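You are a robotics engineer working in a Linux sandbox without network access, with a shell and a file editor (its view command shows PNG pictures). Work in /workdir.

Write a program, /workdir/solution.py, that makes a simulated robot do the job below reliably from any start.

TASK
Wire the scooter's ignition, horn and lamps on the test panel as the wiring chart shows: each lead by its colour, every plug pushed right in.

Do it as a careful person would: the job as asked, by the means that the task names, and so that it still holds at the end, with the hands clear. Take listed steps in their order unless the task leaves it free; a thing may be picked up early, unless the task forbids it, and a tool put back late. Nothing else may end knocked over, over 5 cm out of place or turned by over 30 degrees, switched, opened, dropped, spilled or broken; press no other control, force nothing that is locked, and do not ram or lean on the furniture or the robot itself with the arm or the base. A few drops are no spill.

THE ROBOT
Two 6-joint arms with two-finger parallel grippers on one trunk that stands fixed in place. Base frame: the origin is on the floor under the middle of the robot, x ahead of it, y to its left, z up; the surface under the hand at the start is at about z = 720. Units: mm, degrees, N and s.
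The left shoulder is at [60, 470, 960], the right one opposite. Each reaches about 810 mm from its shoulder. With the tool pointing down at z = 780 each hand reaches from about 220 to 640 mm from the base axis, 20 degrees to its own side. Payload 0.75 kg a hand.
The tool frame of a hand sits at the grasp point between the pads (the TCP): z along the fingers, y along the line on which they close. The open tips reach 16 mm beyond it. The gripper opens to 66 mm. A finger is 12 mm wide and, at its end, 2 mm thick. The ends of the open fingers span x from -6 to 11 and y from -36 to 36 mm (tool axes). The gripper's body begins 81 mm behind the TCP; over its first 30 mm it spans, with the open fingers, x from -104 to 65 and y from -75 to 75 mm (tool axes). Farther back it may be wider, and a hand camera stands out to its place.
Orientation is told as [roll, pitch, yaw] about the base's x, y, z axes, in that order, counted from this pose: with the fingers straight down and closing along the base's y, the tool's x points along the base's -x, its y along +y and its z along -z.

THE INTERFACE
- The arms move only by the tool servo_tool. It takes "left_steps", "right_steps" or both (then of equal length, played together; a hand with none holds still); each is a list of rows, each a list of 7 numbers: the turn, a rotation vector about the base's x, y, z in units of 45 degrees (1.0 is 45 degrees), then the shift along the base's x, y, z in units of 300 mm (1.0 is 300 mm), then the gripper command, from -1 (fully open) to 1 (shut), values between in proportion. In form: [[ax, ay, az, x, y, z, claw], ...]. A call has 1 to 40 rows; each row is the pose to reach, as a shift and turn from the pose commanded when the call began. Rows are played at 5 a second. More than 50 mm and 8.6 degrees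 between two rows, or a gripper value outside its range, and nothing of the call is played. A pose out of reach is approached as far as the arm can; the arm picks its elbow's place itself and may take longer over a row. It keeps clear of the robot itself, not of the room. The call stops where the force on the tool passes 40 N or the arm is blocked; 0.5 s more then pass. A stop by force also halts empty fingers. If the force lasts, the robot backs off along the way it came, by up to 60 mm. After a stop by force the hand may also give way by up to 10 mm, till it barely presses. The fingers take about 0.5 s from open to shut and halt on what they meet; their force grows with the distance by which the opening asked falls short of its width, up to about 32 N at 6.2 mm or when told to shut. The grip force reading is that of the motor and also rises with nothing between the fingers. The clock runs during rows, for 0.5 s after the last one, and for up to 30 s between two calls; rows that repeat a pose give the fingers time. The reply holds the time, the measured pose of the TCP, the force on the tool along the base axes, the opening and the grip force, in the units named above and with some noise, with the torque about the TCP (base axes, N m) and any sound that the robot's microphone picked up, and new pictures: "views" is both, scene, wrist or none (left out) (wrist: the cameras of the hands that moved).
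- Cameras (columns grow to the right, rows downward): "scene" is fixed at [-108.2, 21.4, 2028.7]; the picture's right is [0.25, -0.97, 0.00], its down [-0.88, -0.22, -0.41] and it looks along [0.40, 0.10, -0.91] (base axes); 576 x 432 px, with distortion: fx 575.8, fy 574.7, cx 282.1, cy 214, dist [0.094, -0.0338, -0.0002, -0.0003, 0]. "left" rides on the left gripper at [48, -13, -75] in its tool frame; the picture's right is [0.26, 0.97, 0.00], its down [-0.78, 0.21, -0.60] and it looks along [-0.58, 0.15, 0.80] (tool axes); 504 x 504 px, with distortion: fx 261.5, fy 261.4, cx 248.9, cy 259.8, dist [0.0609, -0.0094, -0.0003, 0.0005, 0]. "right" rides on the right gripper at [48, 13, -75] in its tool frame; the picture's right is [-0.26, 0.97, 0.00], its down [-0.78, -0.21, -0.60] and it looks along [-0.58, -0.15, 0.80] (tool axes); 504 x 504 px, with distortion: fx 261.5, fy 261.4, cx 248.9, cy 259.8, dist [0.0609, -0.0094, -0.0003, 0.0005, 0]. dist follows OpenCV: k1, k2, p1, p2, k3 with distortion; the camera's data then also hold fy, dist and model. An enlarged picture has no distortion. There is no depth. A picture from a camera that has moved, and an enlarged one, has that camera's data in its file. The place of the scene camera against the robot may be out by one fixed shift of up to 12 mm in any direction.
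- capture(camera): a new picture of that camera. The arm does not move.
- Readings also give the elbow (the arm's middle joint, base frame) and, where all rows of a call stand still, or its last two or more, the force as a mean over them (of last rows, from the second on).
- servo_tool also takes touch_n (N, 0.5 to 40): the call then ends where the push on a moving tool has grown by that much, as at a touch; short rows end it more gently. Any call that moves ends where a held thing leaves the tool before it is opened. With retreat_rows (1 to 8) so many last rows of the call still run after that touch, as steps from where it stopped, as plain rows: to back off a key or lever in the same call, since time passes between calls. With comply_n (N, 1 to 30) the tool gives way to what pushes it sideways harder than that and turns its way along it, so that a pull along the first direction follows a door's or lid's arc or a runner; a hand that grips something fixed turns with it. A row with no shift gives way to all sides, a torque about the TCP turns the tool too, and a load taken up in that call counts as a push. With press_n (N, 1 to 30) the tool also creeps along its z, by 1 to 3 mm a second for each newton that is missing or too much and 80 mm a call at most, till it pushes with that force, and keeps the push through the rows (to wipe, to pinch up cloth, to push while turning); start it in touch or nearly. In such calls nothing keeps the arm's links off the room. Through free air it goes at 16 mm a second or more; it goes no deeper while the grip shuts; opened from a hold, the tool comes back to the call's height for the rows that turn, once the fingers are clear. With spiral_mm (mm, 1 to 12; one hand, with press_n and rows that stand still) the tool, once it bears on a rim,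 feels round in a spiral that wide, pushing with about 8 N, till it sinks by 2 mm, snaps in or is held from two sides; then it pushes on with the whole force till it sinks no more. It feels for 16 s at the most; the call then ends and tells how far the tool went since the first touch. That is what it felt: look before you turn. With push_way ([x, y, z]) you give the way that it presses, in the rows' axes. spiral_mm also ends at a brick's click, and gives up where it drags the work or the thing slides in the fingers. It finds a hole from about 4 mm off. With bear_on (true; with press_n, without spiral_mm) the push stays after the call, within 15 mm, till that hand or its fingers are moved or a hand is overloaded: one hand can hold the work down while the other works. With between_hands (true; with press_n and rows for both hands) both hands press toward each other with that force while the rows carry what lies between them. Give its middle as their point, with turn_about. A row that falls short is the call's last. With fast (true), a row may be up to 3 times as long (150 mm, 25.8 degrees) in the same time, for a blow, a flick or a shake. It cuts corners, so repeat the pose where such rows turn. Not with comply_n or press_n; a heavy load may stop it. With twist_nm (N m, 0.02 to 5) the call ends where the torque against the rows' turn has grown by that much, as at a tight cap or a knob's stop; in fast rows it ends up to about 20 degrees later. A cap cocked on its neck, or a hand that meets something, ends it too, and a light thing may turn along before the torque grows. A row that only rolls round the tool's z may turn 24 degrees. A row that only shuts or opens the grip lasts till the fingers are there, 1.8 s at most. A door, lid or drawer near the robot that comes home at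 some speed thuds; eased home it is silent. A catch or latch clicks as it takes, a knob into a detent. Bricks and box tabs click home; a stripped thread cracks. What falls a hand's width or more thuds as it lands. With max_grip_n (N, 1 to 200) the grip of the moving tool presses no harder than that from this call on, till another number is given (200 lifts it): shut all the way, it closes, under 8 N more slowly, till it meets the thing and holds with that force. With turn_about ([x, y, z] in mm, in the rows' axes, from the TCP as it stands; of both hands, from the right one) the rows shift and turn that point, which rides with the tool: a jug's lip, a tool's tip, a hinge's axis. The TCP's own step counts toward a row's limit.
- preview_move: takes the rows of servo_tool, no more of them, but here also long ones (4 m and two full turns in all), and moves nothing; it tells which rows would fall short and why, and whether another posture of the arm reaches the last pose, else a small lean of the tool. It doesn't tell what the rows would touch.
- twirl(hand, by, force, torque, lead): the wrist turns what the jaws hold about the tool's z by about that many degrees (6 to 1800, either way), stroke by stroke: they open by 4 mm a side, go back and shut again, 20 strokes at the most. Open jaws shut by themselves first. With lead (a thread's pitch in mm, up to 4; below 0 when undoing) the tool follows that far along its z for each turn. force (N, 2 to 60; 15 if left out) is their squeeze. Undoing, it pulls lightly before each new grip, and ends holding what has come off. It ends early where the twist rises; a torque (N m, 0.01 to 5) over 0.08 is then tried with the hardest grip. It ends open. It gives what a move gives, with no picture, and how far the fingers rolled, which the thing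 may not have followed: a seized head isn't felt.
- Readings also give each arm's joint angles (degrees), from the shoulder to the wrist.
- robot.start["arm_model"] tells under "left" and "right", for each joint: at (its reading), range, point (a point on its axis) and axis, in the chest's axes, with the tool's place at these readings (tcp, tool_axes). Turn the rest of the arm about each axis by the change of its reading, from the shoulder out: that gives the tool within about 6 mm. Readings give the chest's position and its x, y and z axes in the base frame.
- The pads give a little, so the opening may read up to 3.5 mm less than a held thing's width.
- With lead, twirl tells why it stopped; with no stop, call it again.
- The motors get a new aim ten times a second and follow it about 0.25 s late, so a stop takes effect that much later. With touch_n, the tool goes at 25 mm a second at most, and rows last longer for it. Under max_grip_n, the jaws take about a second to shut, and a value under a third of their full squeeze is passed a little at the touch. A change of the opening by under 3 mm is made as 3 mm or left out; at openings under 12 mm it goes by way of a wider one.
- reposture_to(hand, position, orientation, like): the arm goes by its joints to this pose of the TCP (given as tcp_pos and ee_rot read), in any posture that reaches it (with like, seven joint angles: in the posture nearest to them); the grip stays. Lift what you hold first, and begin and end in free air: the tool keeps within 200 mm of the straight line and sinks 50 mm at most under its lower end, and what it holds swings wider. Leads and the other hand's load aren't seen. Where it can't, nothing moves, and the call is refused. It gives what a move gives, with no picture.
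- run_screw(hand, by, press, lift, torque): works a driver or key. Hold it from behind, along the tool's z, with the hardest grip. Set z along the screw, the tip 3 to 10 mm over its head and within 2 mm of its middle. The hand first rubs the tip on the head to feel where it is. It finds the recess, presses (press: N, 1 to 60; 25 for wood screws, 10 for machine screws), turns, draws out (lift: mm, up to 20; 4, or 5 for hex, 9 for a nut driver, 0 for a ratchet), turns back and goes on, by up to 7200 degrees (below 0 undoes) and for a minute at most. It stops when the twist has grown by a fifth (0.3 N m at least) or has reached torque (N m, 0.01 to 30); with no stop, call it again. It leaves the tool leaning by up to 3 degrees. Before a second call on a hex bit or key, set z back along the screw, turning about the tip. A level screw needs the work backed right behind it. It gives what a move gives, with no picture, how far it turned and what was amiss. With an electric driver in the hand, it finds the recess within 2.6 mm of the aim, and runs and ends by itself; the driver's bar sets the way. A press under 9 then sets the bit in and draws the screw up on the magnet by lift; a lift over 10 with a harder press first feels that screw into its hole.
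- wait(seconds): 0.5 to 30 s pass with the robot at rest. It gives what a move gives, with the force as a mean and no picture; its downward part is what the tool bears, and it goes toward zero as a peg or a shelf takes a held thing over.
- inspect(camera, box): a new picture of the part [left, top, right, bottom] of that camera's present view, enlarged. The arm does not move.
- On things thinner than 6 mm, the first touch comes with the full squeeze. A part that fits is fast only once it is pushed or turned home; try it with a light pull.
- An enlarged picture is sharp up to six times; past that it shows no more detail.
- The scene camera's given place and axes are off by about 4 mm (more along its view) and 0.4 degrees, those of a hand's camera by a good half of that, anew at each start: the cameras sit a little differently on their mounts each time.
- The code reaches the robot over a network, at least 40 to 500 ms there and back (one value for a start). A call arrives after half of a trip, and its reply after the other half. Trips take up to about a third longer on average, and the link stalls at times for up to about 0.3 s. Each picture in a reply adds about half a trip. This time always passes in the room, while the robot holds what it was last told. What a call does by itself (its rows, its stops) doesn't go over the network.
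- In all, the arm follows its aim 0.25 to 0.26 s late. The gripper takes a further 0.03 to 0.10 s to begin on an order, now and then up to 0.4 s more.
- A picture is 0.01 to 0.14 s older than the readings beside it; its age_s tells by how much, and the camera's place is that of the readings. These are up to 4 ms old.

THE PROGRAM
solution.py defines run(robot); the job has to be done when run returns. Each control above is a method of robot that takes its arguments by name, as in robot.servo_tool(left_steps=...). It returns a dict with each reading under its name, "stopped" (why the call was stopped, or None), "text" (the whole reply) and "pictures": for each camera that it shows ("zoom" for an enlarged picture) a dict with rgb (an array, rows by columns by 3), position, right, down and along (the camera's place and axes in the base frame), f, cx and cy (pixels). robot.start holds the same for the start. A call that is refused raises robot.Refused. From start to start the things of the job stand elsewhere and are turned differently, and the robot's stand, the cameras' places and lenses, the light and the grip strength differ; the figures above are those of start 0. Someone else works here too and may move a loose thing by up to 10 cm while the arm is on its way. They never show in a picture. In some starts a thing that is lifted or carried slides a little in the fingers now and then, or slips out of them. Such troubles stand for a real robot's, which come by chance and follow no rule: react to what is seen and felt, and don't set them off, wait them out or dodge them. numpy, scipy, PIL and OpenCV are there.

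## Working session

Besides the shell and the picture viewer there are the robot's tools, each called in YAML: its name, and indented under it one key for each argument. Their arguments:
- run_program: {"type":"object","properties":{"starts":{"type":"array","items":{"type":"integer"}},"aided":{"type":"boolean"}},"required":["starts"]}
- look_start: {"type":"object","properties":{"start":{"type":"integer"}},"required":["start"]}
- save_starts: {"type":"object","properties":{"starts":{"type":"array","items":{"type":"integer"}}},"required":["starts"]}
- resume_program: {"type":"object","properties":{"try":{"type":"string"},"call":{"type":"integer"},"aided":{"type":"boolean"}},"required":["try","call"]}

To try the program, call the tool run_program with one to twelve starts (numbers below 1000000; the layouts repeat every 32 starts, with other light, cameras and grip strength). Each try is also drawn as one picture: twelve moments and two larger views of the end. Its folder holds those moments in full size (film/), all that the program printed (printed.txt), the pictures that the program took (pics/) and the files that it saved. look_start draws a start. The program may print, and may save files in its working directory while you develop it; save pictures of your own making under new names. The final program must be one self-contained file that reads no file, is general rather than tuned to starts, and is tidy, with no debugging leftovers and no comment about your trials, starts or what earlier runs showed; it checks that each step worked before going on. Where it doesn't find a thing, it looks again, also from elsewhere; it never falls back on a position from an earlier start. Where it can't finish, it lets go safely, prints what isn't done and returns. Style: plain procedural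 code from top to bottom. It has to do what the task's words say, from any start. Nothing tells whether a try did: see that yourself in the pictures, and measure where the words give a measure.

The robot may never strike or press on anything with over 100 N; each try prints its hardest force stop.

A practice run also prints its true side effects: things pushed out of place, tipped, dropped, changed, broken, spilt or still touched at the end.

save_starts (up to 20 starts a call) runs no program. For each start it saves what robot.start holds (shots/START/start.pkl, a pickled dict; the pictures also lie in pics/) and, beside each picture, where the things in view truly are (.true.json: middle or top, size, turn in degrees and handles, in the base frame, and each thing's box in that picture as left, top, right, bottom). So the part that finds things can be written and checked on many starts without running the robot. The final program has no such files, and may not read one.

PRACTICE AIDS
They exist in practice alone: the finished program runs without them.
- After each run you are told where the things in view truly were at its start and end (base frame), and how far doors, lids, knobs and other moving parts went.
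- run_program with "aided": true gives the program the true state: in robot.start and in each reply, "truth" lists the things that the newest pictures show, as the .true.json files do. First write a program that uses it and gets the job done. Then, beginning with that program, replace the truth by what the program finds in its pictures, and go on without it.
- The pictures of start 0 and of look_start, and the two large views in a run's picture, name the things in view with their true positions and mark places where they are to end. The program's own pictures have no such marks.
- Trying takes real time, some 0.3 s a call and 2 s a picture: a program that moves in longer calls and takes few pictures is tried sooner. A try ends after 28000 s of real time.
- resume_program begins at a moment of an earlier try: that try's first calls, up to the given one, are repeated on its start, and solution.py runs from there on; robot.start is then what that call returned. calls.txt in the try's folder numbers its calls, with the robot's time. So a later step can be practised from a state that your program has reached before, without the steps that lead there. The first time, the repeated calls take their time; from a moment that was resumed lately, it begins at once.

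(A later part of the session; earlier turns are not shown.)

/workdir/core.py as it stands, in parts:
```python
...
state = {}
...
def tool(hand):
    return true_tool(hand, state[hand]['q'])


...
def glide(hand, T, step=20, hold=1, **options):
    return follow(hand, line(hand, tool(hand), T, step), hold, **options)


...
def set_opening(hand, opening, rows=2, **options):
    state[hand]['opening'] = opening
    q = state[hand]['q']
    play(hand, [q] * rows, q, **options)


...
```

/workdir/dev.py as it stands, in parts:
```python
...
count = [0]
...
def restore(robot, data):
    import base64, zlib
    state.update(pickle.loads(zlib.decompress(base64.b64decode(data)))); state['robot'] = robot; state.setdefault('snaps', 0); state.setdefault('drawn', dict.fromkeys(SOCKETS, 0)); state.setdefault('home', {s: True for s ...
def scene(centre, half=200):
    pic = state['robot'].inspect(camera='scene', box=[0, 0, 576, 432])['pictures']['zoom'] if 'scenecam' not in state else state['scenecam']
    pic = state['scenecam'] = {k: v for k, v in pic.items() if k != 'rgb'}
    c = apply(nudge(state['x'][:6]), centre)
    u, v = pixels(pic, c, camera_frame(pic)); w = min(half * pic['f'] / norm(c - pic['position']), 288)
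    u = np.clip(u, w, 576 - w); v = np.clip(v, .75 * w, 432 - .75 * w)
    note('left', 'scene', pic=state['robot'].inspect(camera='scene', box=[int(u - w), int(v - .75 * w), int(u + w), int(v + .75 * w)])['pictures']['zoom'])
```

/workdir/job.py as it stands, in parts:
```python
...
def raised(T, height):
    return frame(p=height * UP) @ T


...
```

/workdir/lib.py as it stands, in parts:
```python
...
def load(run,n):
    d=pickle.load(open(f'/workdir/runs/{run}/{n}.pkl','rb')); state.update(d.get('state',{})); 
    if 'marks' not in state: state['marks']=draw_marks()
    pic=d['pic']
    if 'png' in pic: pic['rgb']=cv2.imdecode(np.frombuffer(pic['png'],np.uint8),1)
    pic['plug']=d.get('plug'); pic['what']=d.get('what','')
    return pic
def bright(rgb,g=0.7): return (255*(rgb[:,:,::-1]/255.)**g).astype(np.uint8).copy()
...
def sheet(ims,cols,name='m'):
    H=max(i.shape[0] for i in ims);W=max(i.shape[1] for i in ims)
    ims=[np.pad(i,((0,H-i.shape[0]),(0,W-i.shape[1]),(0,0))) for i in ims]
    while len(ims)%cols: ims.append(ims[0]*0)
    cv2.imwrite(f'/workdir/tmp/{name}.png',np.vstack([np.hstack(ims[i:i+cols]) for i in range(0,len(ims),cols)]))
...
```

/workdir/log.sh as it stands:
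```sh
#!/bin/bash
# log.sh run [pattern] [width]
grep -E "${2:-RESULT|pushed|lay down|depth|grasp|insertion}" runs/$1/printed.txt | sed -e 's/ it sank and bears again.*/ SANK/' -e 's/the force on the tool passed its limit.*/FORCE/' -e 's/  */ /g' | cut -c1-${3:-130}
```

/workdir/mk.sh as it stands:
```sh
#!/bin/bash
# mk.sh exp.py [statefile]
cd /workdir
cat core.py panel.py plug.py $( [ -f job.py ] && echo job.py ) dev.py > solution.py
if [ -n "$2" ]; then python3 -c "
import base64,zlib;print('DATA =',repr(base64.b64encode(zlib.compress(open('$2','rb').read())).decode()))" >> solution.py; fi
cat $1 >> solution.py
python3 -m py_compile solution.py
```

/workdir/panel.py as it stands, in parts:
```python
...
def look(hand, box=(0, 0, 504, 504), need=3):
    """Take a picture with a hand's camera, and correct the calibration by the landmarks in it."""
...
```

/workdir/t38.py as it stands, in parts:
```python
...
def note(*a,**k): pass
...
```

View /workdir/tmp/m.png

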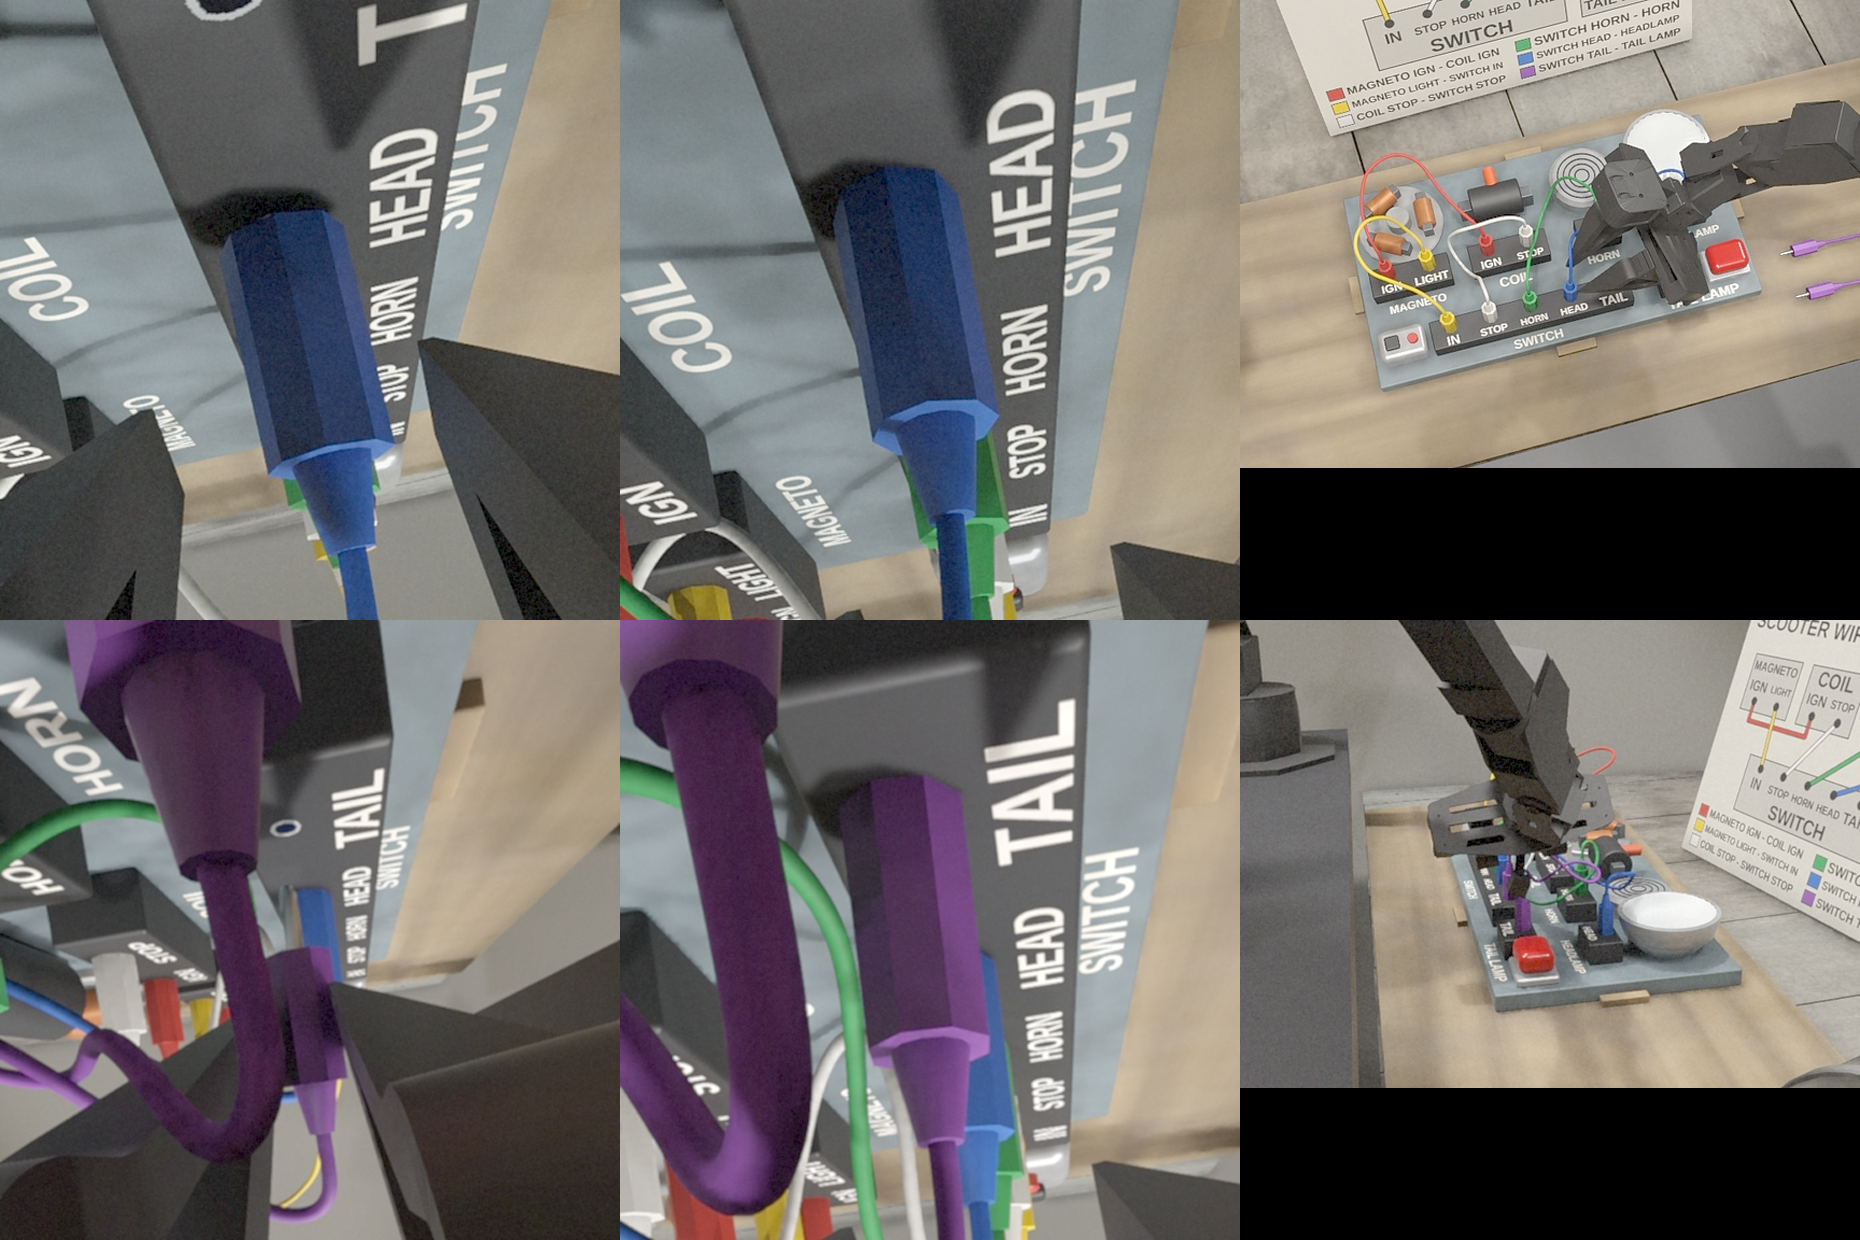

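```bash
cd /workdir && cat > e21.py <<'E'


def run(robot):
    restore(robot, DATA)
    hand = 'right'
    scene((-40, -50, 60), 130)
    note(hand, 'view', pic=look(hand))
    set_opening(hand, 66, rows=3)
    scene((-40, -50, 60), 130)
    note(hand, 'view', state[hand]['force'], pic=look(hand))
    T = tool(hand)
    for h in (20, 40, 66):
        glide(hand, raised(T, h), step=17)
        scene((-40, -50, 60), 130)
        note(hand, 'view', state[hand]['force'], state['reply']['right_elbow'], pic=look(hand))
    print(state['reply']['text'])
E
./mk.sh e21.py runs/035_start67/SWITCH_HEAD.pkl
```

```text
(no output)
```

resume_program:
  try: "runs/035_start67"
  call: 497

```text
start 67: the program ran to its end; ended at 859 s after 14 calls; force stops 0; side effects: el blue lead is still touched; picture: runs/036_start67/film.png
truly, at the start (base frame, mm): red lead middle [483.0, 416.0, 735.0]; red plug middle [459.0, 332.0, 739.0], turned 0.0 degrees; red plug middle [507.0, 332.0, 739.0], turned 0.0 degrees; yellow lead middle [394.0, 416.0, 735.0]; yellow plug middle [369.0, 333.0, 739.0], turned 0.0 degrees; yellow plug middle [417.0, 332.0, 739.0], turned 0.0 degrees; white lead middle [303.0, 417.0, 735.0]; white plug middle [279.0, 333.0, 739.0], turned 0.0 degrees; white plug middle [327.0, 333.0, 739.0], turned 0.0 degrees; green lead middle [479.0, -253.0, 735.0]; green plug middle [455.0, -169.0, 739.0], turned 0.0 degrees; green plug middle [503.0, -169.0, 739.0], turned 0.0 degrees; blue lead middle [389.0, -252.0, 735.0]; blue plug middle [365.0, -168.0, 739.0], turned 0.0 degrees; blue plug middle [413.0, -169.0, 739.0], turned 0.0 degrees; purple lead middle [298.0, -252.0, 735.0]
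truly, at the end (base frame, mm): red lead middle [434.0, 205.0, 837.0]; red plug middle [396.0, 244.0, 779.0], turned -159.0 degrees; red plug middle [395.0, 144.0, 779.0], turned -120.0 degrees; yellow lead middle [374.0, 224.0, 853.0]; yellow plug middle [328.0, 197.0, 779.0], turned -152.0 degrees; yellow plug middle [396.0, 204.0, 779.0], turned -166.0 degrees; white lead middle [381.0, 154.0, 801.0]; white plug middle [327.0, 157.0, 779.0], turned 87.0 degrees; white plug middle [395.0, 104.0, 779.0], turned -151.0 degrees; green lead middle [394.0, 78.0, 797.0]; green plug middle [327.0, 117.0, 779.0], turned -126.0 degrees; blue lead middle [379.0, 22.0, 809.0]; blue plug middle [327.0, 77.0, 779.0], turned -67.0 degrees; purple lead middle [298.0, -252.0, 735.0]; purple plug middle [275.0, -168.0, 739.0], turned 178.0 degrees; purple plug middle [323.0, -168.0, 739.0], turned 179.0 degrees
 850.3 l scene p001 | -94 356 270 q -9 -19 114 4 88 -7 g 65.7
 850.3 r view p002 | -68 -19 61 q 53 41 89 80 35 -107 g 26.2
 852.4 l scene p003 | -94 356 270 q -9 -19 114 4 88 -7 g 65.7
 852.4 r view p004 [1.5 3.7 -4.5] | -71 -18 63 q 53 41 89 80 35 -106 g 65.7
 854.2 l scene p005 | -94 356 270 q -9 -19 114 4 88 -7 g 65.7
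 854.2 r view p006 [1.1 2.3 -8.7] (201.90, -279.00, 1150.90) | -76 -18 72 q 53 40 89 76 35 -101 g 65.4
 856.0 l scene p007 | -94 356 270 q -9 -19 114 4 88 -7 g 65.7
 856.0 r view p008 [2.3 5.9 -15.7] (202.00, -280.10, 1153.20) | -78 -21 75 q 53 39 88 71 37 -96 g 65.4
 858.1 r STOP  [0.0 1.0 -2.4] stopped in row 5 (right hand): the arm was blocked; the commanded pose is now the measured one | -83 -17 77 q 54 39 87 69 37 -93 g 65.7
 858.1 l scene p009 | -94 356 270 q -9 -19 114 4 88 -7 g 65.7
 858.1 r view p010 [0.0 1.0 -2.4] (200.00, -279.00, 1153.90) | -83 -17 77 q 54 39 87 69 37 -93 g 65.7
clock: 858.1
left_tcp_pos: [304.8, 444.0, 1037.6]
left_ee_rot: [4.3, 2.3, -2.0]
left_ft_force: [1.7, -0.9, 1.3]
left_ft_torque: [0.01, 0.11, 0.01]
left_finger_gap: 65.7
left_grasp_force: 0.0
left_joint angles: [9.3, -19.3, 0.0, 114.3, -3.9, 87.9, 7.4]
left_elbow: [17.8, 477.1, 1263.0]
right_tcp_pos: [312.0, 65.3, 846.4]
right_ee_rot: [8.0, -49.2, 90.8]
right_ft_force: [0.0, 1.0, -2.4]
right_ft_torque: [-0.11, 0.12, 0.1]
right_finger_gap: 65.7
right_grasp_force: 0.1
right_joint angles: [53.9, 39.4, 0.0, 87.0, 69.1, 37.0, -92.9]
right_elbow: [200.0, -279.0, 1153.9]
right joints allow a turn about the tool's z of: [270.0, -80.0]
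chest position: [-0.1, -0.2, 959.9]
chest axes: [[1.0, 0.0, 0.0], [0.0, 1.0, 0.0], [0.0, 0.0, 1.0]]
stops so far: 1
stopped in row 5 (right hand): the arm was blocked; the commanded pose is now the measured one
```

```bash
cd /workdir && python3 - <<'E'
exec(open('/workdir/lib.py').read())
ims=[]
for n in (1,3,9,2,4,10):
    pic=load('036_start67','p%03d'%n); im=bright(pic['rgb'],0.45); k=640/im.shape[1]
    ims.append(cv2.resize(im,None,fx=k,fy=k,interpolation=cv2.INTER_CUBIC))
sheet(ims,3)
E
```

```text
(no output)
```

View /workdir/tmp/m.png

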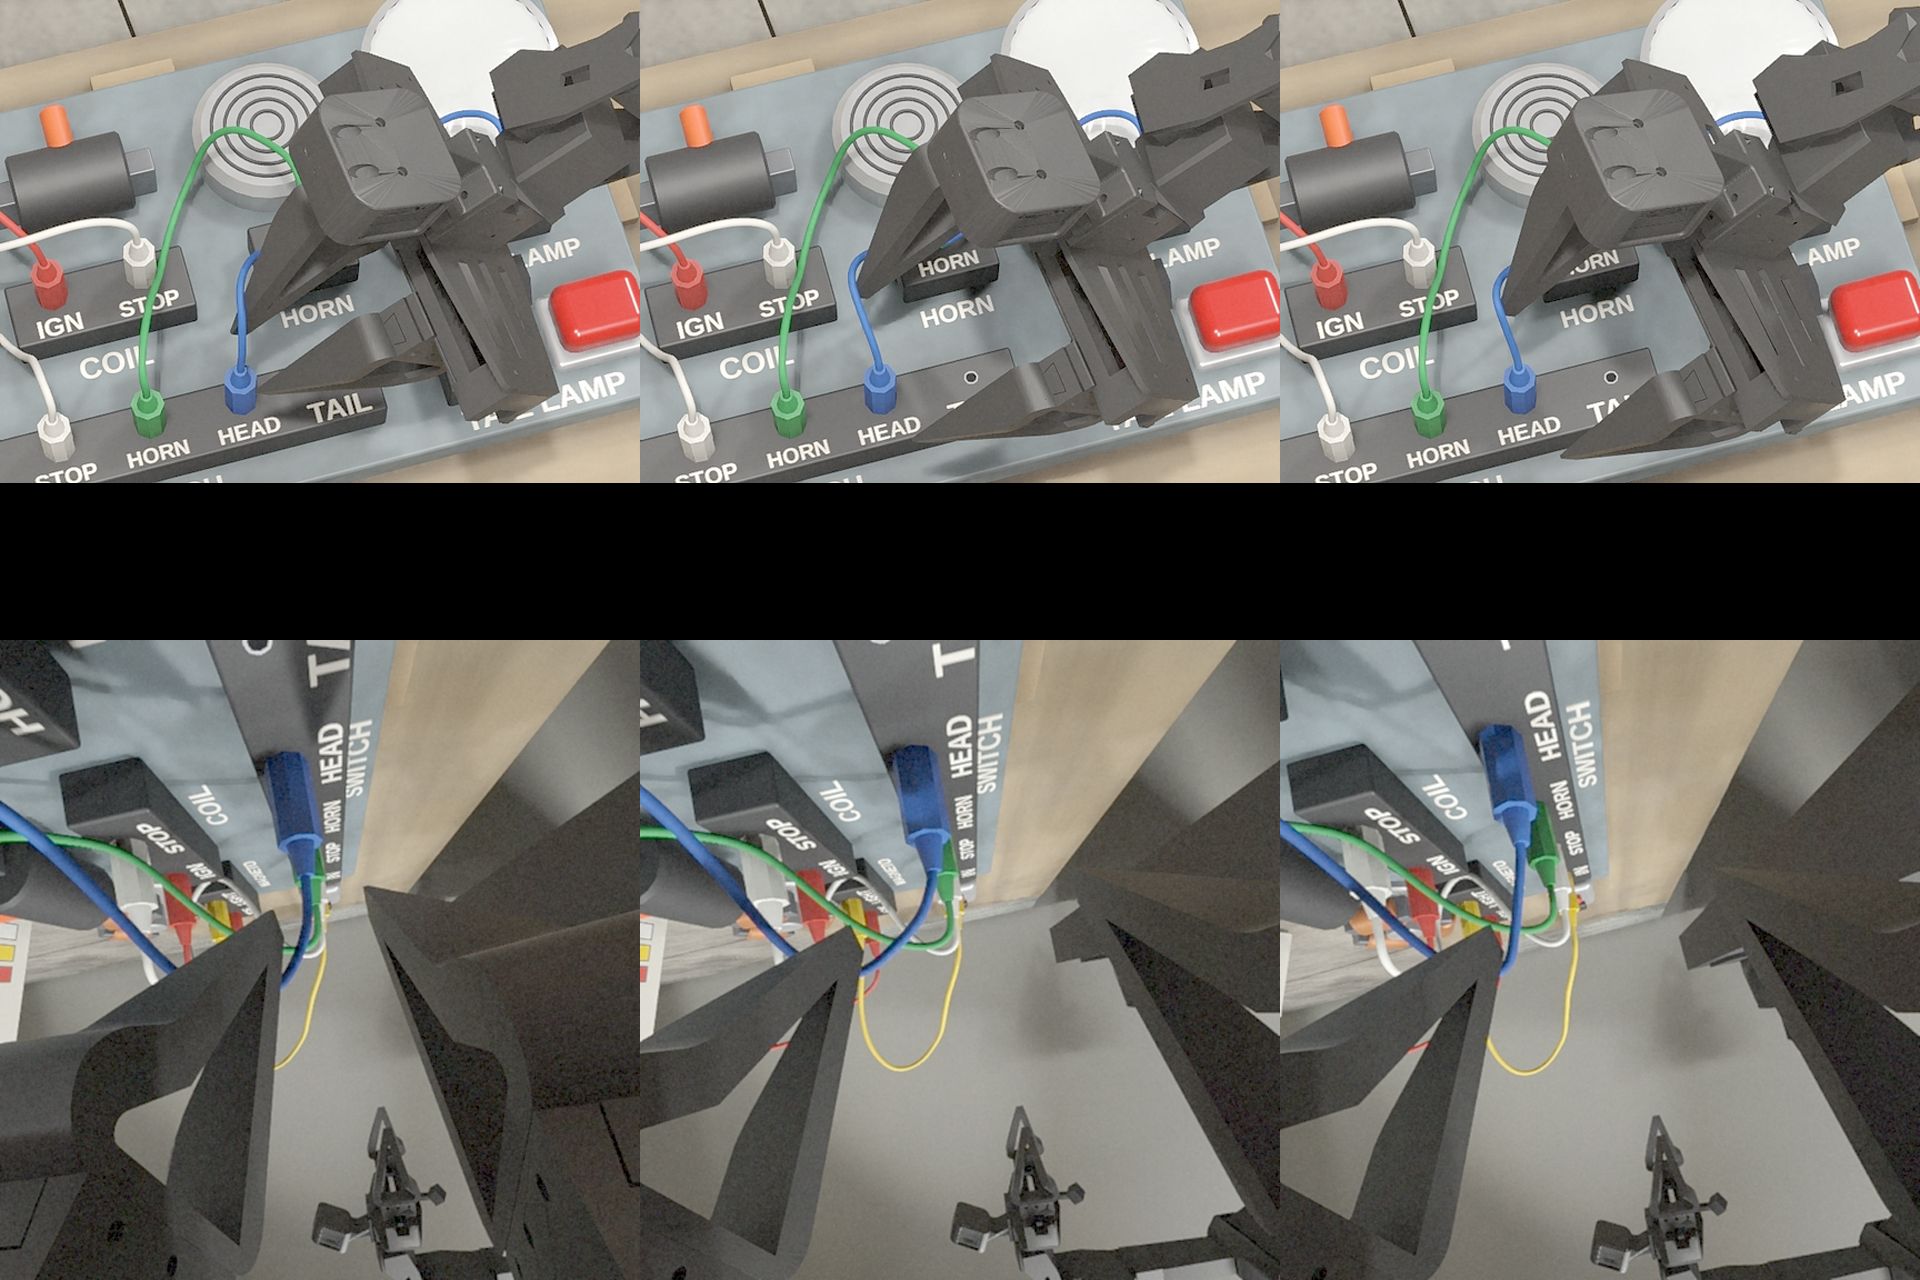

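```bash
cd /workdir && for s in 81 67 65 77 87 57; do echo "== $s"; ./log.sh 035_start$s " grasp |RESULT|insertion|pushed|short" 400 | python3 -c "
import sys,re
out=''
for l in sys.stdin:
    w=l.split()
    if w[0]=='RESULT': print('%-22s'%' '.join(w[1:-2]),out); out=''
    elif w[2]=='grasp': out+=' %s:G%s%s'%(w[1],w[3],re.search(r'\(.*\)',l).group(0).replace(' ','') if '(' in l else '')+re.search(r'\[.*\] \S+',l).group(0).replace(' ',',')
    elif w[2]=='insertion': out+=' I%s/%s'%(w[3],w[4])
    elif w[2]=='pushed': out+=' %sP%d%s'%(w[1],l.count('['),'*' if '*' in l else '')
    elif w[2]=='short': out+=' '+w[3]
"; done
```

```text
== 81
red MAGNETO IGN         l:G1.19(32,50,0,0)[62.3,253.5,-28.0],-89.97 I0.00/25 lP4* -0.44
red COIL IGN            l:G5.66(32,56,-7,0)[99.1,229.2,-26.5],-17.72 I0.31/10 lP7* -0.57
yellow MAGNETO LIGHT    l:G1.24(32,50,0,0)[20.1,253.0,-27.5],-89.58 I0.36/15 lP5* -0.83
yellow SWITCH IN        l:G1.60(32,50,24,0)[-19.1,216.1,-20.9],161.37 I0.00/25 lP6* -0.68
white COIL STOP         l:G1.94(32,50,0,0)[-69.8,253.0,-28.3],-89.83 I0.80/15 lP4* -0.37
white SWITCH STOP       l:G1.51(32,56,0,0)[-128.6,42.4,-19.0],-178.01 I0.03/25 lP4* -0.13
green HORN HORN         r:G3.53(32,56,0,0)[62.1,-252.6,-28.9],89.83 I0.33/15 rP7 2.34 rP4* 0.12
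green SWITCH HORN       l:G2.80(32,61,-7,0)[-132.2,32.4,-25.3],135.09 I0.37/15 lP5* -0.52
blue HEADLAMP HEAD      r:G2.51(32,56,0,0)[-27.7,-252.4,-28.4],89.86 I0.26/10 rP8 1.26 rP2* 0.76 rP7 0.24
blue SWITCH HEAD        r:G11.73(32,56,-12,0)[-130.7,-28.0,-25.4],139.71 I0.14/25 rP5* 0.05
purple TAIL LAMP TAIL   r:G2.54(32,56,0,0)[-69.5,-252.3,-28.6],90.15 I0.11/20 rP7* 0.10
purple SWITCH TAIL      r:G8.10(21,61,-24,2.90)[-107.1,-221.6,-27.4],-154.47 I0.00/25 rP5 4.91 rP4* 0.35
== 67
red MAGNETO IGN         l:G0.91(32,50,0,0)[62.3,252.7,-27.7],-89.85 I0.00/25 lP5* -0.66
red COIL IGN            l:G4.00(32,50,-12,0)[99.4,228.4,-25.6],-18.32 I0.00/25 lP7* -0.10
yellow MAGNETO LIGHT    l:G1.23(32,50,0,0)[20.2,253.0,-27.8],-89.62 I0.35/15 lP7 2.75 lP6* -0.15
yellow SWITCH IN        l:G2.19(32,50,24,0)[-18.1,216.2,-21.6],158.79 I0.52/55 lP7* -0.72
white COIL STOP         l:G0.84(32,50,0,0)[-69.6,252.8,-27.4],-89.91 I0.00/25 lP5* -1.13
white SWITCH STOP       l:G2.26(32,56,-24,0)[-124.5,57.6,-20.5],158.65 I0.93/60 lP7* -0.50
green HORN HORN         r:G3.22(32,50,0,0)[62.1,-252.8,-29.1],89.98 I0.03/25 rP3 I0.33/15 rP6* 1.94 rP7 1.21 rP7 0.75
green SWITCH HORN       l:G3.53(32,50,-12,0)[-132.5,34.2,-25.2],138.06 I1.34/55 lP4* -0.36
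blue HEADLAMP HEAD      r:G2.43(32,56,0,0)[-27.8,-252.7,-27.5],89.55 I0.17/15 rP6* 0.74 rP7 -0.25
blue SWITCH HEAD        l:G11.04(32,56,-12,0)[-126.7,-28.8,-24.9],136.95 I5.75/55 lP4 2.14 rP3* -0.11
purple TAIL LAMP TAIL   r:G3.34(32,56,0,0)[-69.2,-252.2,-28.0],89.94 I1.17/95 rP5* -0.51
purple SWITCH TAIL      r:G10.73(24,56,-36,1.40)[-80.7,-207.3,-22.8],-148.22 r:G13.68(32,75,0,0)[-147.8,-238.0,-28.8],-152.18 r:G13.67(32,75,0,0)[-147.9,-236.4,-28.7],-154.45 r:G13.95(24,56,-12,1.40)[-146.9,-236.5,-29.2],-155.30 I6.15/90 rP4 4.32 rP5* 0.66 rP7 -0.18
== 65
red MAGNETO IGN         l:G3.21(32,50,0,0)[62.5,252.7,-28.4],-89.80 I0.00/25 lP5* -0.37
red COIL IGN            l:G5.17(24,56,-7,1.40)[99.5,228.7,-28.0],-17.13 I0.17/15 lP8 3.60 lP7 2.47 lP7 1.23 lP4* 0.65
yellow MAGNETO LIGHT    l:G2.20(32,50,0,0)[20.9,252.6,-28.5],-89.81 I0.32/15 lP7* 0.36 lP7 -0.36
yellow SWITCH IN        l:G4.10(24,50,24,1.40)[-16.2,214.1,-22.9],162.38 I0.00/25 lP1 I1.26/35 lP4* -0.21
white COIL STOP         l:G1.01(32,50,0,0)[-68.8,252.7,-28.1],-90.18 I0.10/20 lP6* -0.01
white SWITCH STOP       l:G1.44(32,56,-24,0)[-132.6,61.1,-22.6],163.06 I0.19/25 lP7* -0.14
green HORN HORN         r:G15.12(24,50,-7,1.40)[62.8,-253.0,-29.0],89.92 I5.67/40 rP4 4.19 lP5* 0.74 lP7 0.21
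green SWITCH HORN       l:G5.85(32,61,0,0)[-135.6,-29.0,-27.4],140.04 I1.48/25 lP5* -0.14
blue HEADLAMP HEAD      r:G4.27(32,56,0,0)[-27.7,-253.4,-28.1],89.97 I1.33/15 rP5* -0.31
blue SWITCH HEAD        l:G5.53(24,61,-12,1.40)[-124.1,-29.5,-24.8],136.43 I1.52/20 lP7* -0.56
purple TAIL LAMP TAIL   r:G2.73(32,56,0,0)[-68.9,-252.9,-28.1],89.82 I0.49/20 rP5* 0.56 rP7 -0.08
purple SWITCH TAIL      r:G12.59(32,90,0,0)[-107.5,-222.7,-27.5],-156.19 r:G12.77(32,90,0,0)[-147.8,-238.6,-28.5],-131.73 r:G13.13(32,90,0,0)[-147.7,-236.5,-28.7],-128.54 r:G13.53(32,90,0,0)[-148.0,-237.4,-29.0],-127.48 r:G13.55(32,90,0,0)[-147.7,-238.4,-28.9],-128.03 r:G13.01(32,90,0,0)[-146.6,-236.8,-28.7],-127.40 r:G13.47(32,90,0,0)[-147.0,-239.0,-28.9],-126.13
purple SWITCH TAIL      0.87 lP7 0.97 lP7 -0.29 r:G13.88(32,90,0,0)[-147.9,-238.3,-29.1],-126.64 r:G13.54(32,90,0,0)[-147.4,-238.8,-29.0],-126.44 r:G13.58(32,90,0,0)[-147.2,-236.7,-29.0],-126.47 r:G13.67(32,90,0,0)[-147.5,-236.5,-29.0],-125.08 r:G13.91(24,90,0,1.40)[-147.8,-237.0,-29.5],-126.14 r:G13.86(32,90,0,0)[-147.9,-236.6,-29.1],-126.25 r:G13.83(32,90,0,0)[-147.9,-236.4,-29.1],-126.43
purple SWITCH TAIL      r:G13.80(32,90,0,0)[-147.1,-239.2,-29.1],-125.11 r:G13.54(32,90,0,0)[-147.5,-237.5,-28.9],-125.56 r:G13.15(32,90,0,0)[-147.7,-238.4,-28.8],-126.28 r:G12.73(32,90,0,0)[-146.8,-237.9,-28.5],-126.49 r:G13.91(24,90,0,1.40)[-146.5,-239.3,-29.3],-125.06 r:G13.50(32,90,0,0)[-147.3,-238.0,-28.9],-125.67 r:G13.31(32,90,0,0)[-147.5,-238.8,-28.9],-126.12
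== 77
red MAGNETO IGN         l:G2.60(32,50,0,0)[62.3,254.5,-28.0],-89.56 I0.00/25 lP6* -0.58
red COIL IGN            l:G3.92(32,50,-7,0)[99.1,230.7,-25.7],-15.70 I0.18/15 lP7 1.90 lP5* -0.37
yellow MAGNETO LIGHT    l:G1.52(32,50,0,0)[20.5,252.7,-27.5],-89.78 I0.38/15 lP5* -0.59
yellow SWITCH IN        l:G2.39(32,61,24,0)[-16.9,216.0,-21.8],161.66 I0.00/25 lP4* -0.59
white COIL STOP         l:G1.62(32,50,0,0)[-69.2,253.1,-26.9],-90.00 I0.65/15 lP6* None
white SWITCH STOP       l:G2.17(32,61,-12,0)[-135.8,79.2,-23.3],163.03 I0.05/25 lP5 3.65 lP4* 0.88 lP7 0.17
green HORN HORN         r:G10.74(24,56,-7,1.40)[62.4,-253.1,-28.8],89.80 I3.14/20 rP3 3.61 lP6* 0.12
green SWITCH HORN       l:G6.04(24,61,-24,1.40)[-121.9,-12.7,-24.2],127.27 I0.22/15 lP4 1.60 lP2* -0.09
blue HEADLAMP HEAD      r:G3.30(32,56,0,0)[-27.7,-253.2,-27.7],89.77 I0.61/15 rP5* -0.61
blue SWITCH HEAD        l:G12.47(24,75,-12,1.40)[-122.7,-19.8,-24.6],127.38 l:G4.34(32,56,7,0)[-152.3,-117.6,-26.6],-125.66 I0.34/10 lP5* -0.06
purple TAIL LAMP TAIL   r:G2.39(32,61,0,0)[-69.1,-252.8,-28.0],89.91 I0.11/20 rP4* -0.31
purple SWITCH TAIL      r:G9.87(32,61,-12,0)[-108.4,-219.5,-26.7],-157.26 I0.77/25 rP5* -0.07
== 87
red MAGNETO IGN         l:G2.17(32,50,0,0)[62.6,253.2,-28.2],-89.79 I1.59/35 lP6* -0.54
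red COIL IGN            l:G3.56(24,50,-12,1.40)[100.5,229.0,-27.2],-17.52 I0.00/25 lP6 1.11 lP3* 0.55
yellow MAGNETO LIGHT    l:G2.70(32,50,0,0)[20.1,253.0,-27.8],-89.49 I2.08/25 lP4 4.27 lP3* -0.00
yellow SWITCH IN        l:G2.70(32,50,24,0)[-19.4,216.9,-21.2],162.50 I1.26/60 lP6* -0.45
white COIL STOP         l:G0.87(32,50,0,0)[-70.0,253.0,-27.4],-89.89 I0.00/25 lP7* 0.43 lP2 -0.25
white SWITCH STOP       l:G2.34(32,50,-36,0)[-125.0,78.8,-20.5],150.88 I1.15/60 lP6* 0.26
green HORN HORN         r:G4.10(32,50,0,0)[62.0,-252.7,-28.9],89.99 I0.91/30 rP7* 0.02
green SWITCH HORN       l:G5.40(24,56,-24,1.40)[-124.3,-26.7,-25.2],129.52 I3.49/60 lP2 5.02 lP4* -0.09
blue HEADLAMP HEAD      r:G2.97(32,50,7,0)[-28.2,-252.5,-27.0],89.65 I0.09/20 rP6* -0.18
blue SWITCH HEAD        l:G3.95(32,50,-12,0)[-131.5,-35.0,-24.8],146.80 I0.98/65 lP5* 0.42 lP1 0.54
purple TAIL LAMP TAIL   r:G4.28(32,56,0,0)[-69.9,-252.2,-27.6],90.04 I1.18/95 rP4* -0.31
purple SWITCH TAIL      r:G12.51(24,50,-24,1.40)[-73.4,-208.5,-23.7],-143.89 I5.30/90 rP4 1.96 rP2* 0.00
== 57
red MAGNETO IGN         l:G1.63(32,50,0,0)[62.3,253.0,-28.5],-89.82 I0.00/25 lP5* -0.37
red COIL IGN            l:G5.29(24,50,-12,1.40)[99.8,228.7,-27.0],-17.37 I0.00/25 lP7 0.54 lP7 -0.26
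yellow MAGNETO LIGHT    l:G1.25(32,50,0,0)[20.6,252.7,-28.0],-89.80 I0.36/15 lP5* -0.12
yellow SWITCH IN        l:G1.58(32,50,24,0)[-18.9,216.0,-21.3],160.24 I0.17/35 lP6* -0.70
white COIL STOP         l:G0.92(32,50,0,0)[-69.2,252.9,-27.6],-89.59 I0.10/20 lP7* 0.69 lP2 -0.01
white SWITCH STOP       l:G1.54(32,56,-24,0)[-125.7,58.9,-21.0],151.14 I1.25/40 lP6* -0.48
green HORN HORN         r:G3.45(32,50,0,0)[62.7,-253.3,-29.0],90.10 I0.13/20 rP7* 0.84 rP7 0.71 rP7 4.36 rP7 0.32
green SWITCH HORN       l:G2.46(32,50,-12,0)[-125.6,22.2,-25.1],132.64 I0.18/30 lP5* -0.43
blue HEADLAMP HEAD      r:G2.20(32,56,0,0)[-27.1,-252.6,-27.2],89.86 I0.10/20 rP7* -0.22
blue SWITCH HEAD        l:G8.95(32,61,-12,0)[-129.7,-22.2,-24.8],133.60 I4.21/40 lP3 2.47 rP2* -1.12
purple TAIL LAMP TAIL   r:G3.18(32,56,0,0)[-68.8,-252.4,-27.6],89.90 I1.12/90 rP7 1.87 rP7 1.68 rP4* 0.87 rP7 0.63
purple SWITCH TAIL      r:G5.72(32,50,-24,0)[-92.6,-214.6,-22.8],-149.78 I1.31/30 rP7 3.18 rP7 1.09 rP3* 0.94 rP3 0.36
```

```bash
cd /workdir && ./log.sh 035_start57 "pushed|short|RESULT|green" 330 | sed -n '/RESULT white SWITCH STOP/,/RESULT green HORN/p' | cut -c1-300; ./log.sh 035_start57 "pushed|short|RESULT|purple" 330 | sed -n '/RESULT blue SWITCH HEAD/,/RESULT purple SWITCH/p' | cut -c1-300;  ./log.sh 035_start67 "pushed|short|RESULT|green|enter" 330 | sed -n '/RESULT white SWITCH STOP/,/RESULT green HORN/p' | cut -c1-300
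```

```text
RESULT white SWITCH STOP True True
 566.2 r plug p090 green 1.00 0.88 [62.7 -253.3 -29.0] [-0.00 1.00 -0.01] | 65 -252 132 q 34 41 59 -3 83 -3 g 65.9
 566.2 r plug p091 green 1.00 0.86 [110.8 -253.5 -28.9] [0.01 1.00 -0.01] | 65 -251 132 q 34 41 59 -3 83 -3 g 65.9
 577.4 r plug p092 green 0.93 0.83 [62.9 -254.1 -26.6] [0.00 1.00 -0.03] | 63 -267 24 q 19 42 89 47 51 73 g 32.0
 580.0 r plug p093 green 0.85 0.83 [62.8 -254.0 -27.1] [0.00 1.00 -0.02] | 61 -265 -11 q 20 46 90 51 47 68 g 32.0
 642.7 r pushed B 3 [0.7 -0.2 -4.3] 5 4 [0.6 -0.4 -7.6] 6 9 [0.1 -0.7 -9.4] 14 13 [0.1 -0.4 -9.8] 16 17 [-0.7 -0.7 -11.3] 18 20 [-1.0 -0.5 -12.5] 20 22 [-0.7 -0.5 -13.9] 22 * | -7 -54 24 q 63 48 84 -82 33 104 g 12.6
 647.2 r plug p098 green 0.65 0.65 [0.8 -50.7 13.5] [0.07 0.02 -1.00] | -18 -56 40 q 64 45 86 -80 33 103 g 25.8
 647.2 r short 0.84 | -18 -56 40 q 64 45 86 -80 33 103 g 25.8
 673.9 r pushed B 12 [0.3 -0.8 28.3] 10 17 [0.2 -1.2 28.3] 15 22 [0.1 -1.5 28.4] 21 25 [-0.0 -1.7 28.4] 27 27 [-0.1 -1.8 28.4] 30 28 [-0.2 -2.0 28.6] 31 28 [-0.2 -1.9 28.5] 30 | -3 -53 45 q 63 46 84 -83 34 104 g 5.3
 678.4 r plug p099 green 0.78 0.61 [0.6 -50.5 13.5] [0.02 0.02 -1.00] | -12 -54 67 q 64 42 87 -81 34 102 g 26.4
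 678.4 r short 0.71 | -12 -54 67 q 64 42 87 -81 34 102 g 26.4
 705.7 r pushed B 12 [0.8 -1.2 28.1] 13 17 [0.5 -1.3 28.2] 18 22 [0.7 -1.6 28.2] 25 25 [0.6 -1.8 28.2] 27 27 [0.7 -1.9 28.2] 30 28 [0.6 -2.0 28.1] 32 28 [0.5 -2.0 28.1] 30 | -3 -52 45 q 63 46 85 -86 35 105 g 5.4
 710.1 r plug p100 green 0.79 0.53 [1.1 -50.2 16.8] [0.00 0.02 -1.00] | -11 -53 65 q 64 43 87 -85 35 104 g 26.6
 710.1 r short 4.36 | -11 -53 65 q 64 43 87 -85 35 104 g 26.6
 738.1 r pushed B 12 [1.6 -1.1 31.6] 14 17 [1.2 -1.6 31.8] 19 22 [1.0 -1.7 31.9] 26 25 [1.0 -1.8 31.9] 28 27 [0.9 -2.0 31.9] 31 28 [0.8 -2.0 31.9] 32 28 [0.8 -2.1 32.0] 33 | -4 -52 48 q 64 46 86 -92 35 109 g 4.2
 742.6 r plug p101 green 0.79 0.60 [1.1 -50.2 12.8] [-0.02 0.00 -1.00] | -14 -54 67 q 65 43 89 -90 36 107 g 26.2
 742.6 r short 0.32 | -14 -54 67 q 65 43 89 -90 36 107 g 26.2
RESULT green HORN HORN True True
RESULT blue SWITCH HEAD True True
1027.8 r plug p138 purple 1.00 0.90 [-116.5 -252.3 -26.4] [-0.01 1.00 -0.04] | -62 -247 149 q 43 18 94 -3 70 -2 g 65.9
1027.8 r plug p139 purple 1.00 0.88 [-68.8 -252.4 -27.6] [0.00 1.00 -0.03] | -62 -247 149 q 43 18 94 -3 70 -2 g 65.9
1039.3 r plug p140 purple 0.92 0.86 [-68.6 -253.1 -27.9] [-0.00 1.00 -0.03] | -71 -263 26 q 30 24 120 52 34 70 g 32.0
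1041.8 r plug p141 purple 0.89 0.86 [-68.6 -253.1 -27.8] [-0.00 1.00 -0.03] | -69 -264 -10 q 29 31 120 64 32 57 g 32.0
1090.9 r pushed B 3 [0.9 0.1 -4.6] 5 4 [0.6 0.1 -8.0] 9 9 [0.4 -0.0 -9.4] 12 13 [0.1 -0.2 -9.9] 17 17 [-0.2 -0.2 -10.4] 19 20 [-0.4 -0.2 -11.2] 23 22 [-0.4 -0.3 -12.4] 22 | -66 -127 24 q 38 40 108 97 45 -142 g 12.6
1096.8 r plug p147 purple 0.55 0.71 [-67.4 -116.8 14.8] [0.01 0.05 -1.00] | -65 -136 41 q 37 37 109 94 45 -140 g 25.8
1096.8 r short 1.87 | -65 -136 41 q 37 37 109 94 45 -140 g 25.8
1122.5 r pushed B 12 [0.7 0.8 28.4] 12 17 [0.0 0.9 28.4] 17 22 [-0.0 0.6 28.4] 22 25 [-0.0 0.5 28.3] 28 27 [-0.1 0.5 28.4] 28 28 [0.1 0.4 28.3] 29 28 [0.0 0.4 28.2] 27 | -68 -122 44 q 38 37 108 96 46 -145 g 6.6
1127.0 r plug p148 purple 0.49 0.74 [-67.5 -114.9 14.1] [0.01 0.00 -1.00] | -68 -135 61 q 37 34 111 94 47 -143 g 25.6
1127.0 r short 1.68 | -68 -135 61 q 37 34 111 94 47 -143 g 25.6
1145.6 r pushed B 12 [0.9 -0.2 28.7] 14 17 [0.1 0.1 28.2] 19 22 [-0.1 0.0 27.9] 23 * 17 [-0.2 0.1 27.8] 17 * | -67 -123 44 q 38 38 108 95 47 -144 g 6.6
1150.3 r plug p149 purple 0.48 0.74 [-67.4 -115.4 13.6] [0.02 0.01 -1.00] | -66 -133 61 q 36 35 109 93 48 -143 g 25.6
1150.3 r short 0.87 | -66 -133 61 q 36 35 109 93 48 -143 g 25.6
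1176.6 r pushed B 12 [0.5 -0.1 27.7] 11 17 [0.1 0.1 27.3] 17 22 [-0.3 -0.2 26.9] 21 25 [-0.4 -0.3 26.9] 26 27 [-0.4 -0.6 26.8] 27 28 [-0.3 -0.5 26.8] 29 28 [-0.3 -0.4 26.8] 28 | -67 -124 42 q 37 39 108 98 49 -146 g 6.7
1181.2 r plug p150 purple 0.50 0.62 [-67.4 -115.1 13.2] [0.01 0.02 -1.00] | -66 -135 61 q 36 35 110 96 49 -145 g 25.8
1181.2 r short 0.63 | -66 -135 61 q 36 35 110 96 49 -145 g 25.8
RESULT purple TAIL LAMP TAIL True True
1190.9 r plug p153 purple 1.00 0.36 [-65.7 -111.8 8.9] [-0.41 -0.88 0.23] | -107 -243 157 q 48 13 100 -3 69 -3 g 65.8
1190.9 r plug p154 purple 0.98 0.90 [-92.6 -214.6 -22.8] [-0.80 -0.47 -0.37] | -107 -243 157 q 48 12 101 -3 69 -3 g 65.8
1199.1 r plug p155 purple 0.92 0.91 [-92.6 -215.7 -24.4] [-0.81 -0.47 -0.34] | -76 -227 22 q 37 42 84 18 75 -16 g 31.7
1201.7 r plug p156 purple 0.87 0.87 [-92.8 -215.4 -24.7] [-0.82 -0.47 -0.33] | -85 -220 -6 q 39 46 82 19 74 -17 g 31.7
1250.2 r pushed B 3 [0.9 -0.3 -4.0] 6 4 [0.2 0.1 -7.7] 8 9 [0.5 -0.1 -9.3] 15 13 [0.2 -0.4 -9.7] 16 17 [-0.1 -0.6 -10.1] 20 20 [-0.2 -0.8 -10.4] 23 22 [-0.4 -0.8 -10.8] 23 | -75 -50 27 q 68 41 97 -94 29 113 g 12.6
1256.2 r plug p162 purple 0.96 0.73 [-68.3 -45.0 16.1] [0.03 0.00 -1.00] | -86 -54 43 q 69 38 99 -92 29 111 g 25.8
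1256.2 r short 3.18 | -86 -54 43 q 69 38 99 -92 29 111 g 25.8
1282.8 r pushed B 12 [1.2 -0.2 30.0] 11 17 [0.1 -0.2 29.4] 19 22 [0.1 -0.4 28.2] 22 25 [-0.2 -0.6 27.9] 23 27 [-0.1 -0.7 27.8] 27 28 [-0.1 -0.8 27.7] 30 28 [-0.3 -0.8 28.0] 29 | -72 -49 45 q 68 40 98 -101 30 120 g 6.7
1287.4 r plug p163 purple 0.80 0.72 [-67.5 -45.2 13.9] [0.02 0.01 -1.00] | -80 -54 65 q 69 36 101 -100 30 119 g 25.8
1287.4 r short 1.09 | -80 -54 65 q 69 36 101 -100 30 119 g 25.8
1303.5 r pushed B 12 [0.3 -0.3 27.5] 10 17 [-0.4 -0.6 27.7] 15 * 17 [-0.3 -0.6 27.6] 17 * | -72 -49 44 q 68 40 99 -102 30 121 g 6.7
1308.2 r plug p164 purple 0.84 0.79 [-67.2 -45.3 13.6] [0.01 0.02 -1.00] | -80 -53 66 q 69 36 101 -100 31 120 g 25.8
1308.2 r short 0.94 | -80 -53 66 q 69 36 101 -100 31 120 g 25.8
1324.6 r pushed B 12 [-0.5 -0.3 25.6] 10 17 [-0.6 -0.4 25.6] 15 22 [-0.9 -0.8 25.0] 20 | -72 -49 42 q 69 40 98 -102 31 121 g 12.2
1329.1 r plug p165 purple 0.88 0.75 [-67.1 -45.4 13.0] [0.01 0.02 -1.00] | -80 -52 63 q 69 37 101 -100 31 119 g 26.1
1329.1 r short 0.36 | -80 -52 63 q 69 37 101 -100 31 119 g 26.1
RESULT purple SWITCH TAIL True True
RESULT white SWITCH STOP True True
 449.1 r plug p085 green 1.00 0.91 [62.1 -252.8 -29.1] [0.00 1.00 -0.01] | 65 -252 131 q 36 34 70 0 79 2 g 65.9
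 449.1 r plug p086 green 1.00 0.90 [110.3 -252.8 -29.1] [0.00 1.00 -0.00] | 65 -251 130 q 36 34 70 0 79 2 g 65.9
 458.7 r plug p087 green 0.95 0.83 [62.5 -252.7 -27.3] [0.00 1.00 -0.03] | 64 -265 25 q 22 37 99 56 46 73 g 31.9
 460.7 r plug p088 green 0.88 0.85 [62.6 -252.4 -27.3] [0.00 1.00 -0.02] | 61 -264 -11 q 22 41 99 61 43 66 g 31.9
 496.7 r enter [0.9 3.3 7.9] [0.6 0.1 3.4] [0.34 -0.65 0.41] [0.81 -0.01 0.60] | -6 -54 39 q 66 44 87 -78 33 107 g 12.7
 503.5 r pushed B 3 [2.0 -1.9 -0.1] 12 4 [2.4 -2.4 -0.2] 14 5 [2.7 -2.6 -0.3] 15 | -4 -52 38 q 66 45 87 -81 34 108 g 12.7
 516.8 r enter [0.7 2.8 7.8] [-0.2 0.3 3.8] [-0.46 -0.62 0.22] [0.15 0.49 0.35] | -10 -53 36 q 70 49 84 -88 49 124 g 12.7
 530.4 r pushed B 3 [1.6 1.0 -4.1] 7 4 [1.6 0.7 -7.7] 8 9 [1.6 0.6 -9.1] 15 13 [1.3 0.7 -11.0] 16 17 [0.8 0.8 -12.1] 21 * 17 [1.0 0.8 -12.1] 21 * | -9 -52 24 q 70 51 84 -90 47 128 g 12.7
 534.3 r plug p097 green 0.64 0.77 [1.4 -49.7 14.4] [-0.01 0.03 -1.00] | -21 -56 34 q 71 48 87 -88 48 128 g 25.8
 534.3 r short 1.94 | -21 -56 34 q 71 48 87 -88 48 128 g 25.8
 556.6 r pushed B 12 [1.8 -0.7 30.5] 15 17 [1.1 -0.5 30.3] 20 22 [0.8 -0.6 30.3] 26 25 [0.7 -0.5 30.2] 29 27 [0.3 -0.5 30.0] 31 28 [0.2 -0.3 29.8] 32 28 [0.2 -0.3 29.6] 31 | -7 -53 45 q 70 49 86 -94 49 131 g 6.3
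 560.4 r plug p098 green 0.77 0.81 [1.3 -50.6 13.6] [-0.01 0.03 -1.00] | -17 -55 62 q 71 45 88 -93 49 130 g 26.4
 560.4 r short 1.21 | -17 -55 62 q 71 45 88 -93 49 130 g 26.4
 582.7 r pushed B 12 [2.1 -1.1 29.7] 12 17 [1.2 -1.4 29.9] 19 22 [1.0 -1.3 29.6] 25 25 [0.4 -1.1 29.1] 27 27 [0.5 -1.0 28.9] 31 28 [0.4 -1.0 28.5] 30 28 [0.6 -1.0 28.2] 31 | -7 -53 43 q 70 49 88 -101 49 135 g 6.5
 586.5 r plug p099 green 0.74 0.80 [0.9 -50.6 13.3] [-0.01 0.03 -1.00] | -17 -54 60 q 71 46 91 -101 50 135 g 26.4
 586.5 r short 0.75 | -17 -54 60 q 71 46 91 -101 50 135 g 26.4
RESULT green HORN HORN True True
```

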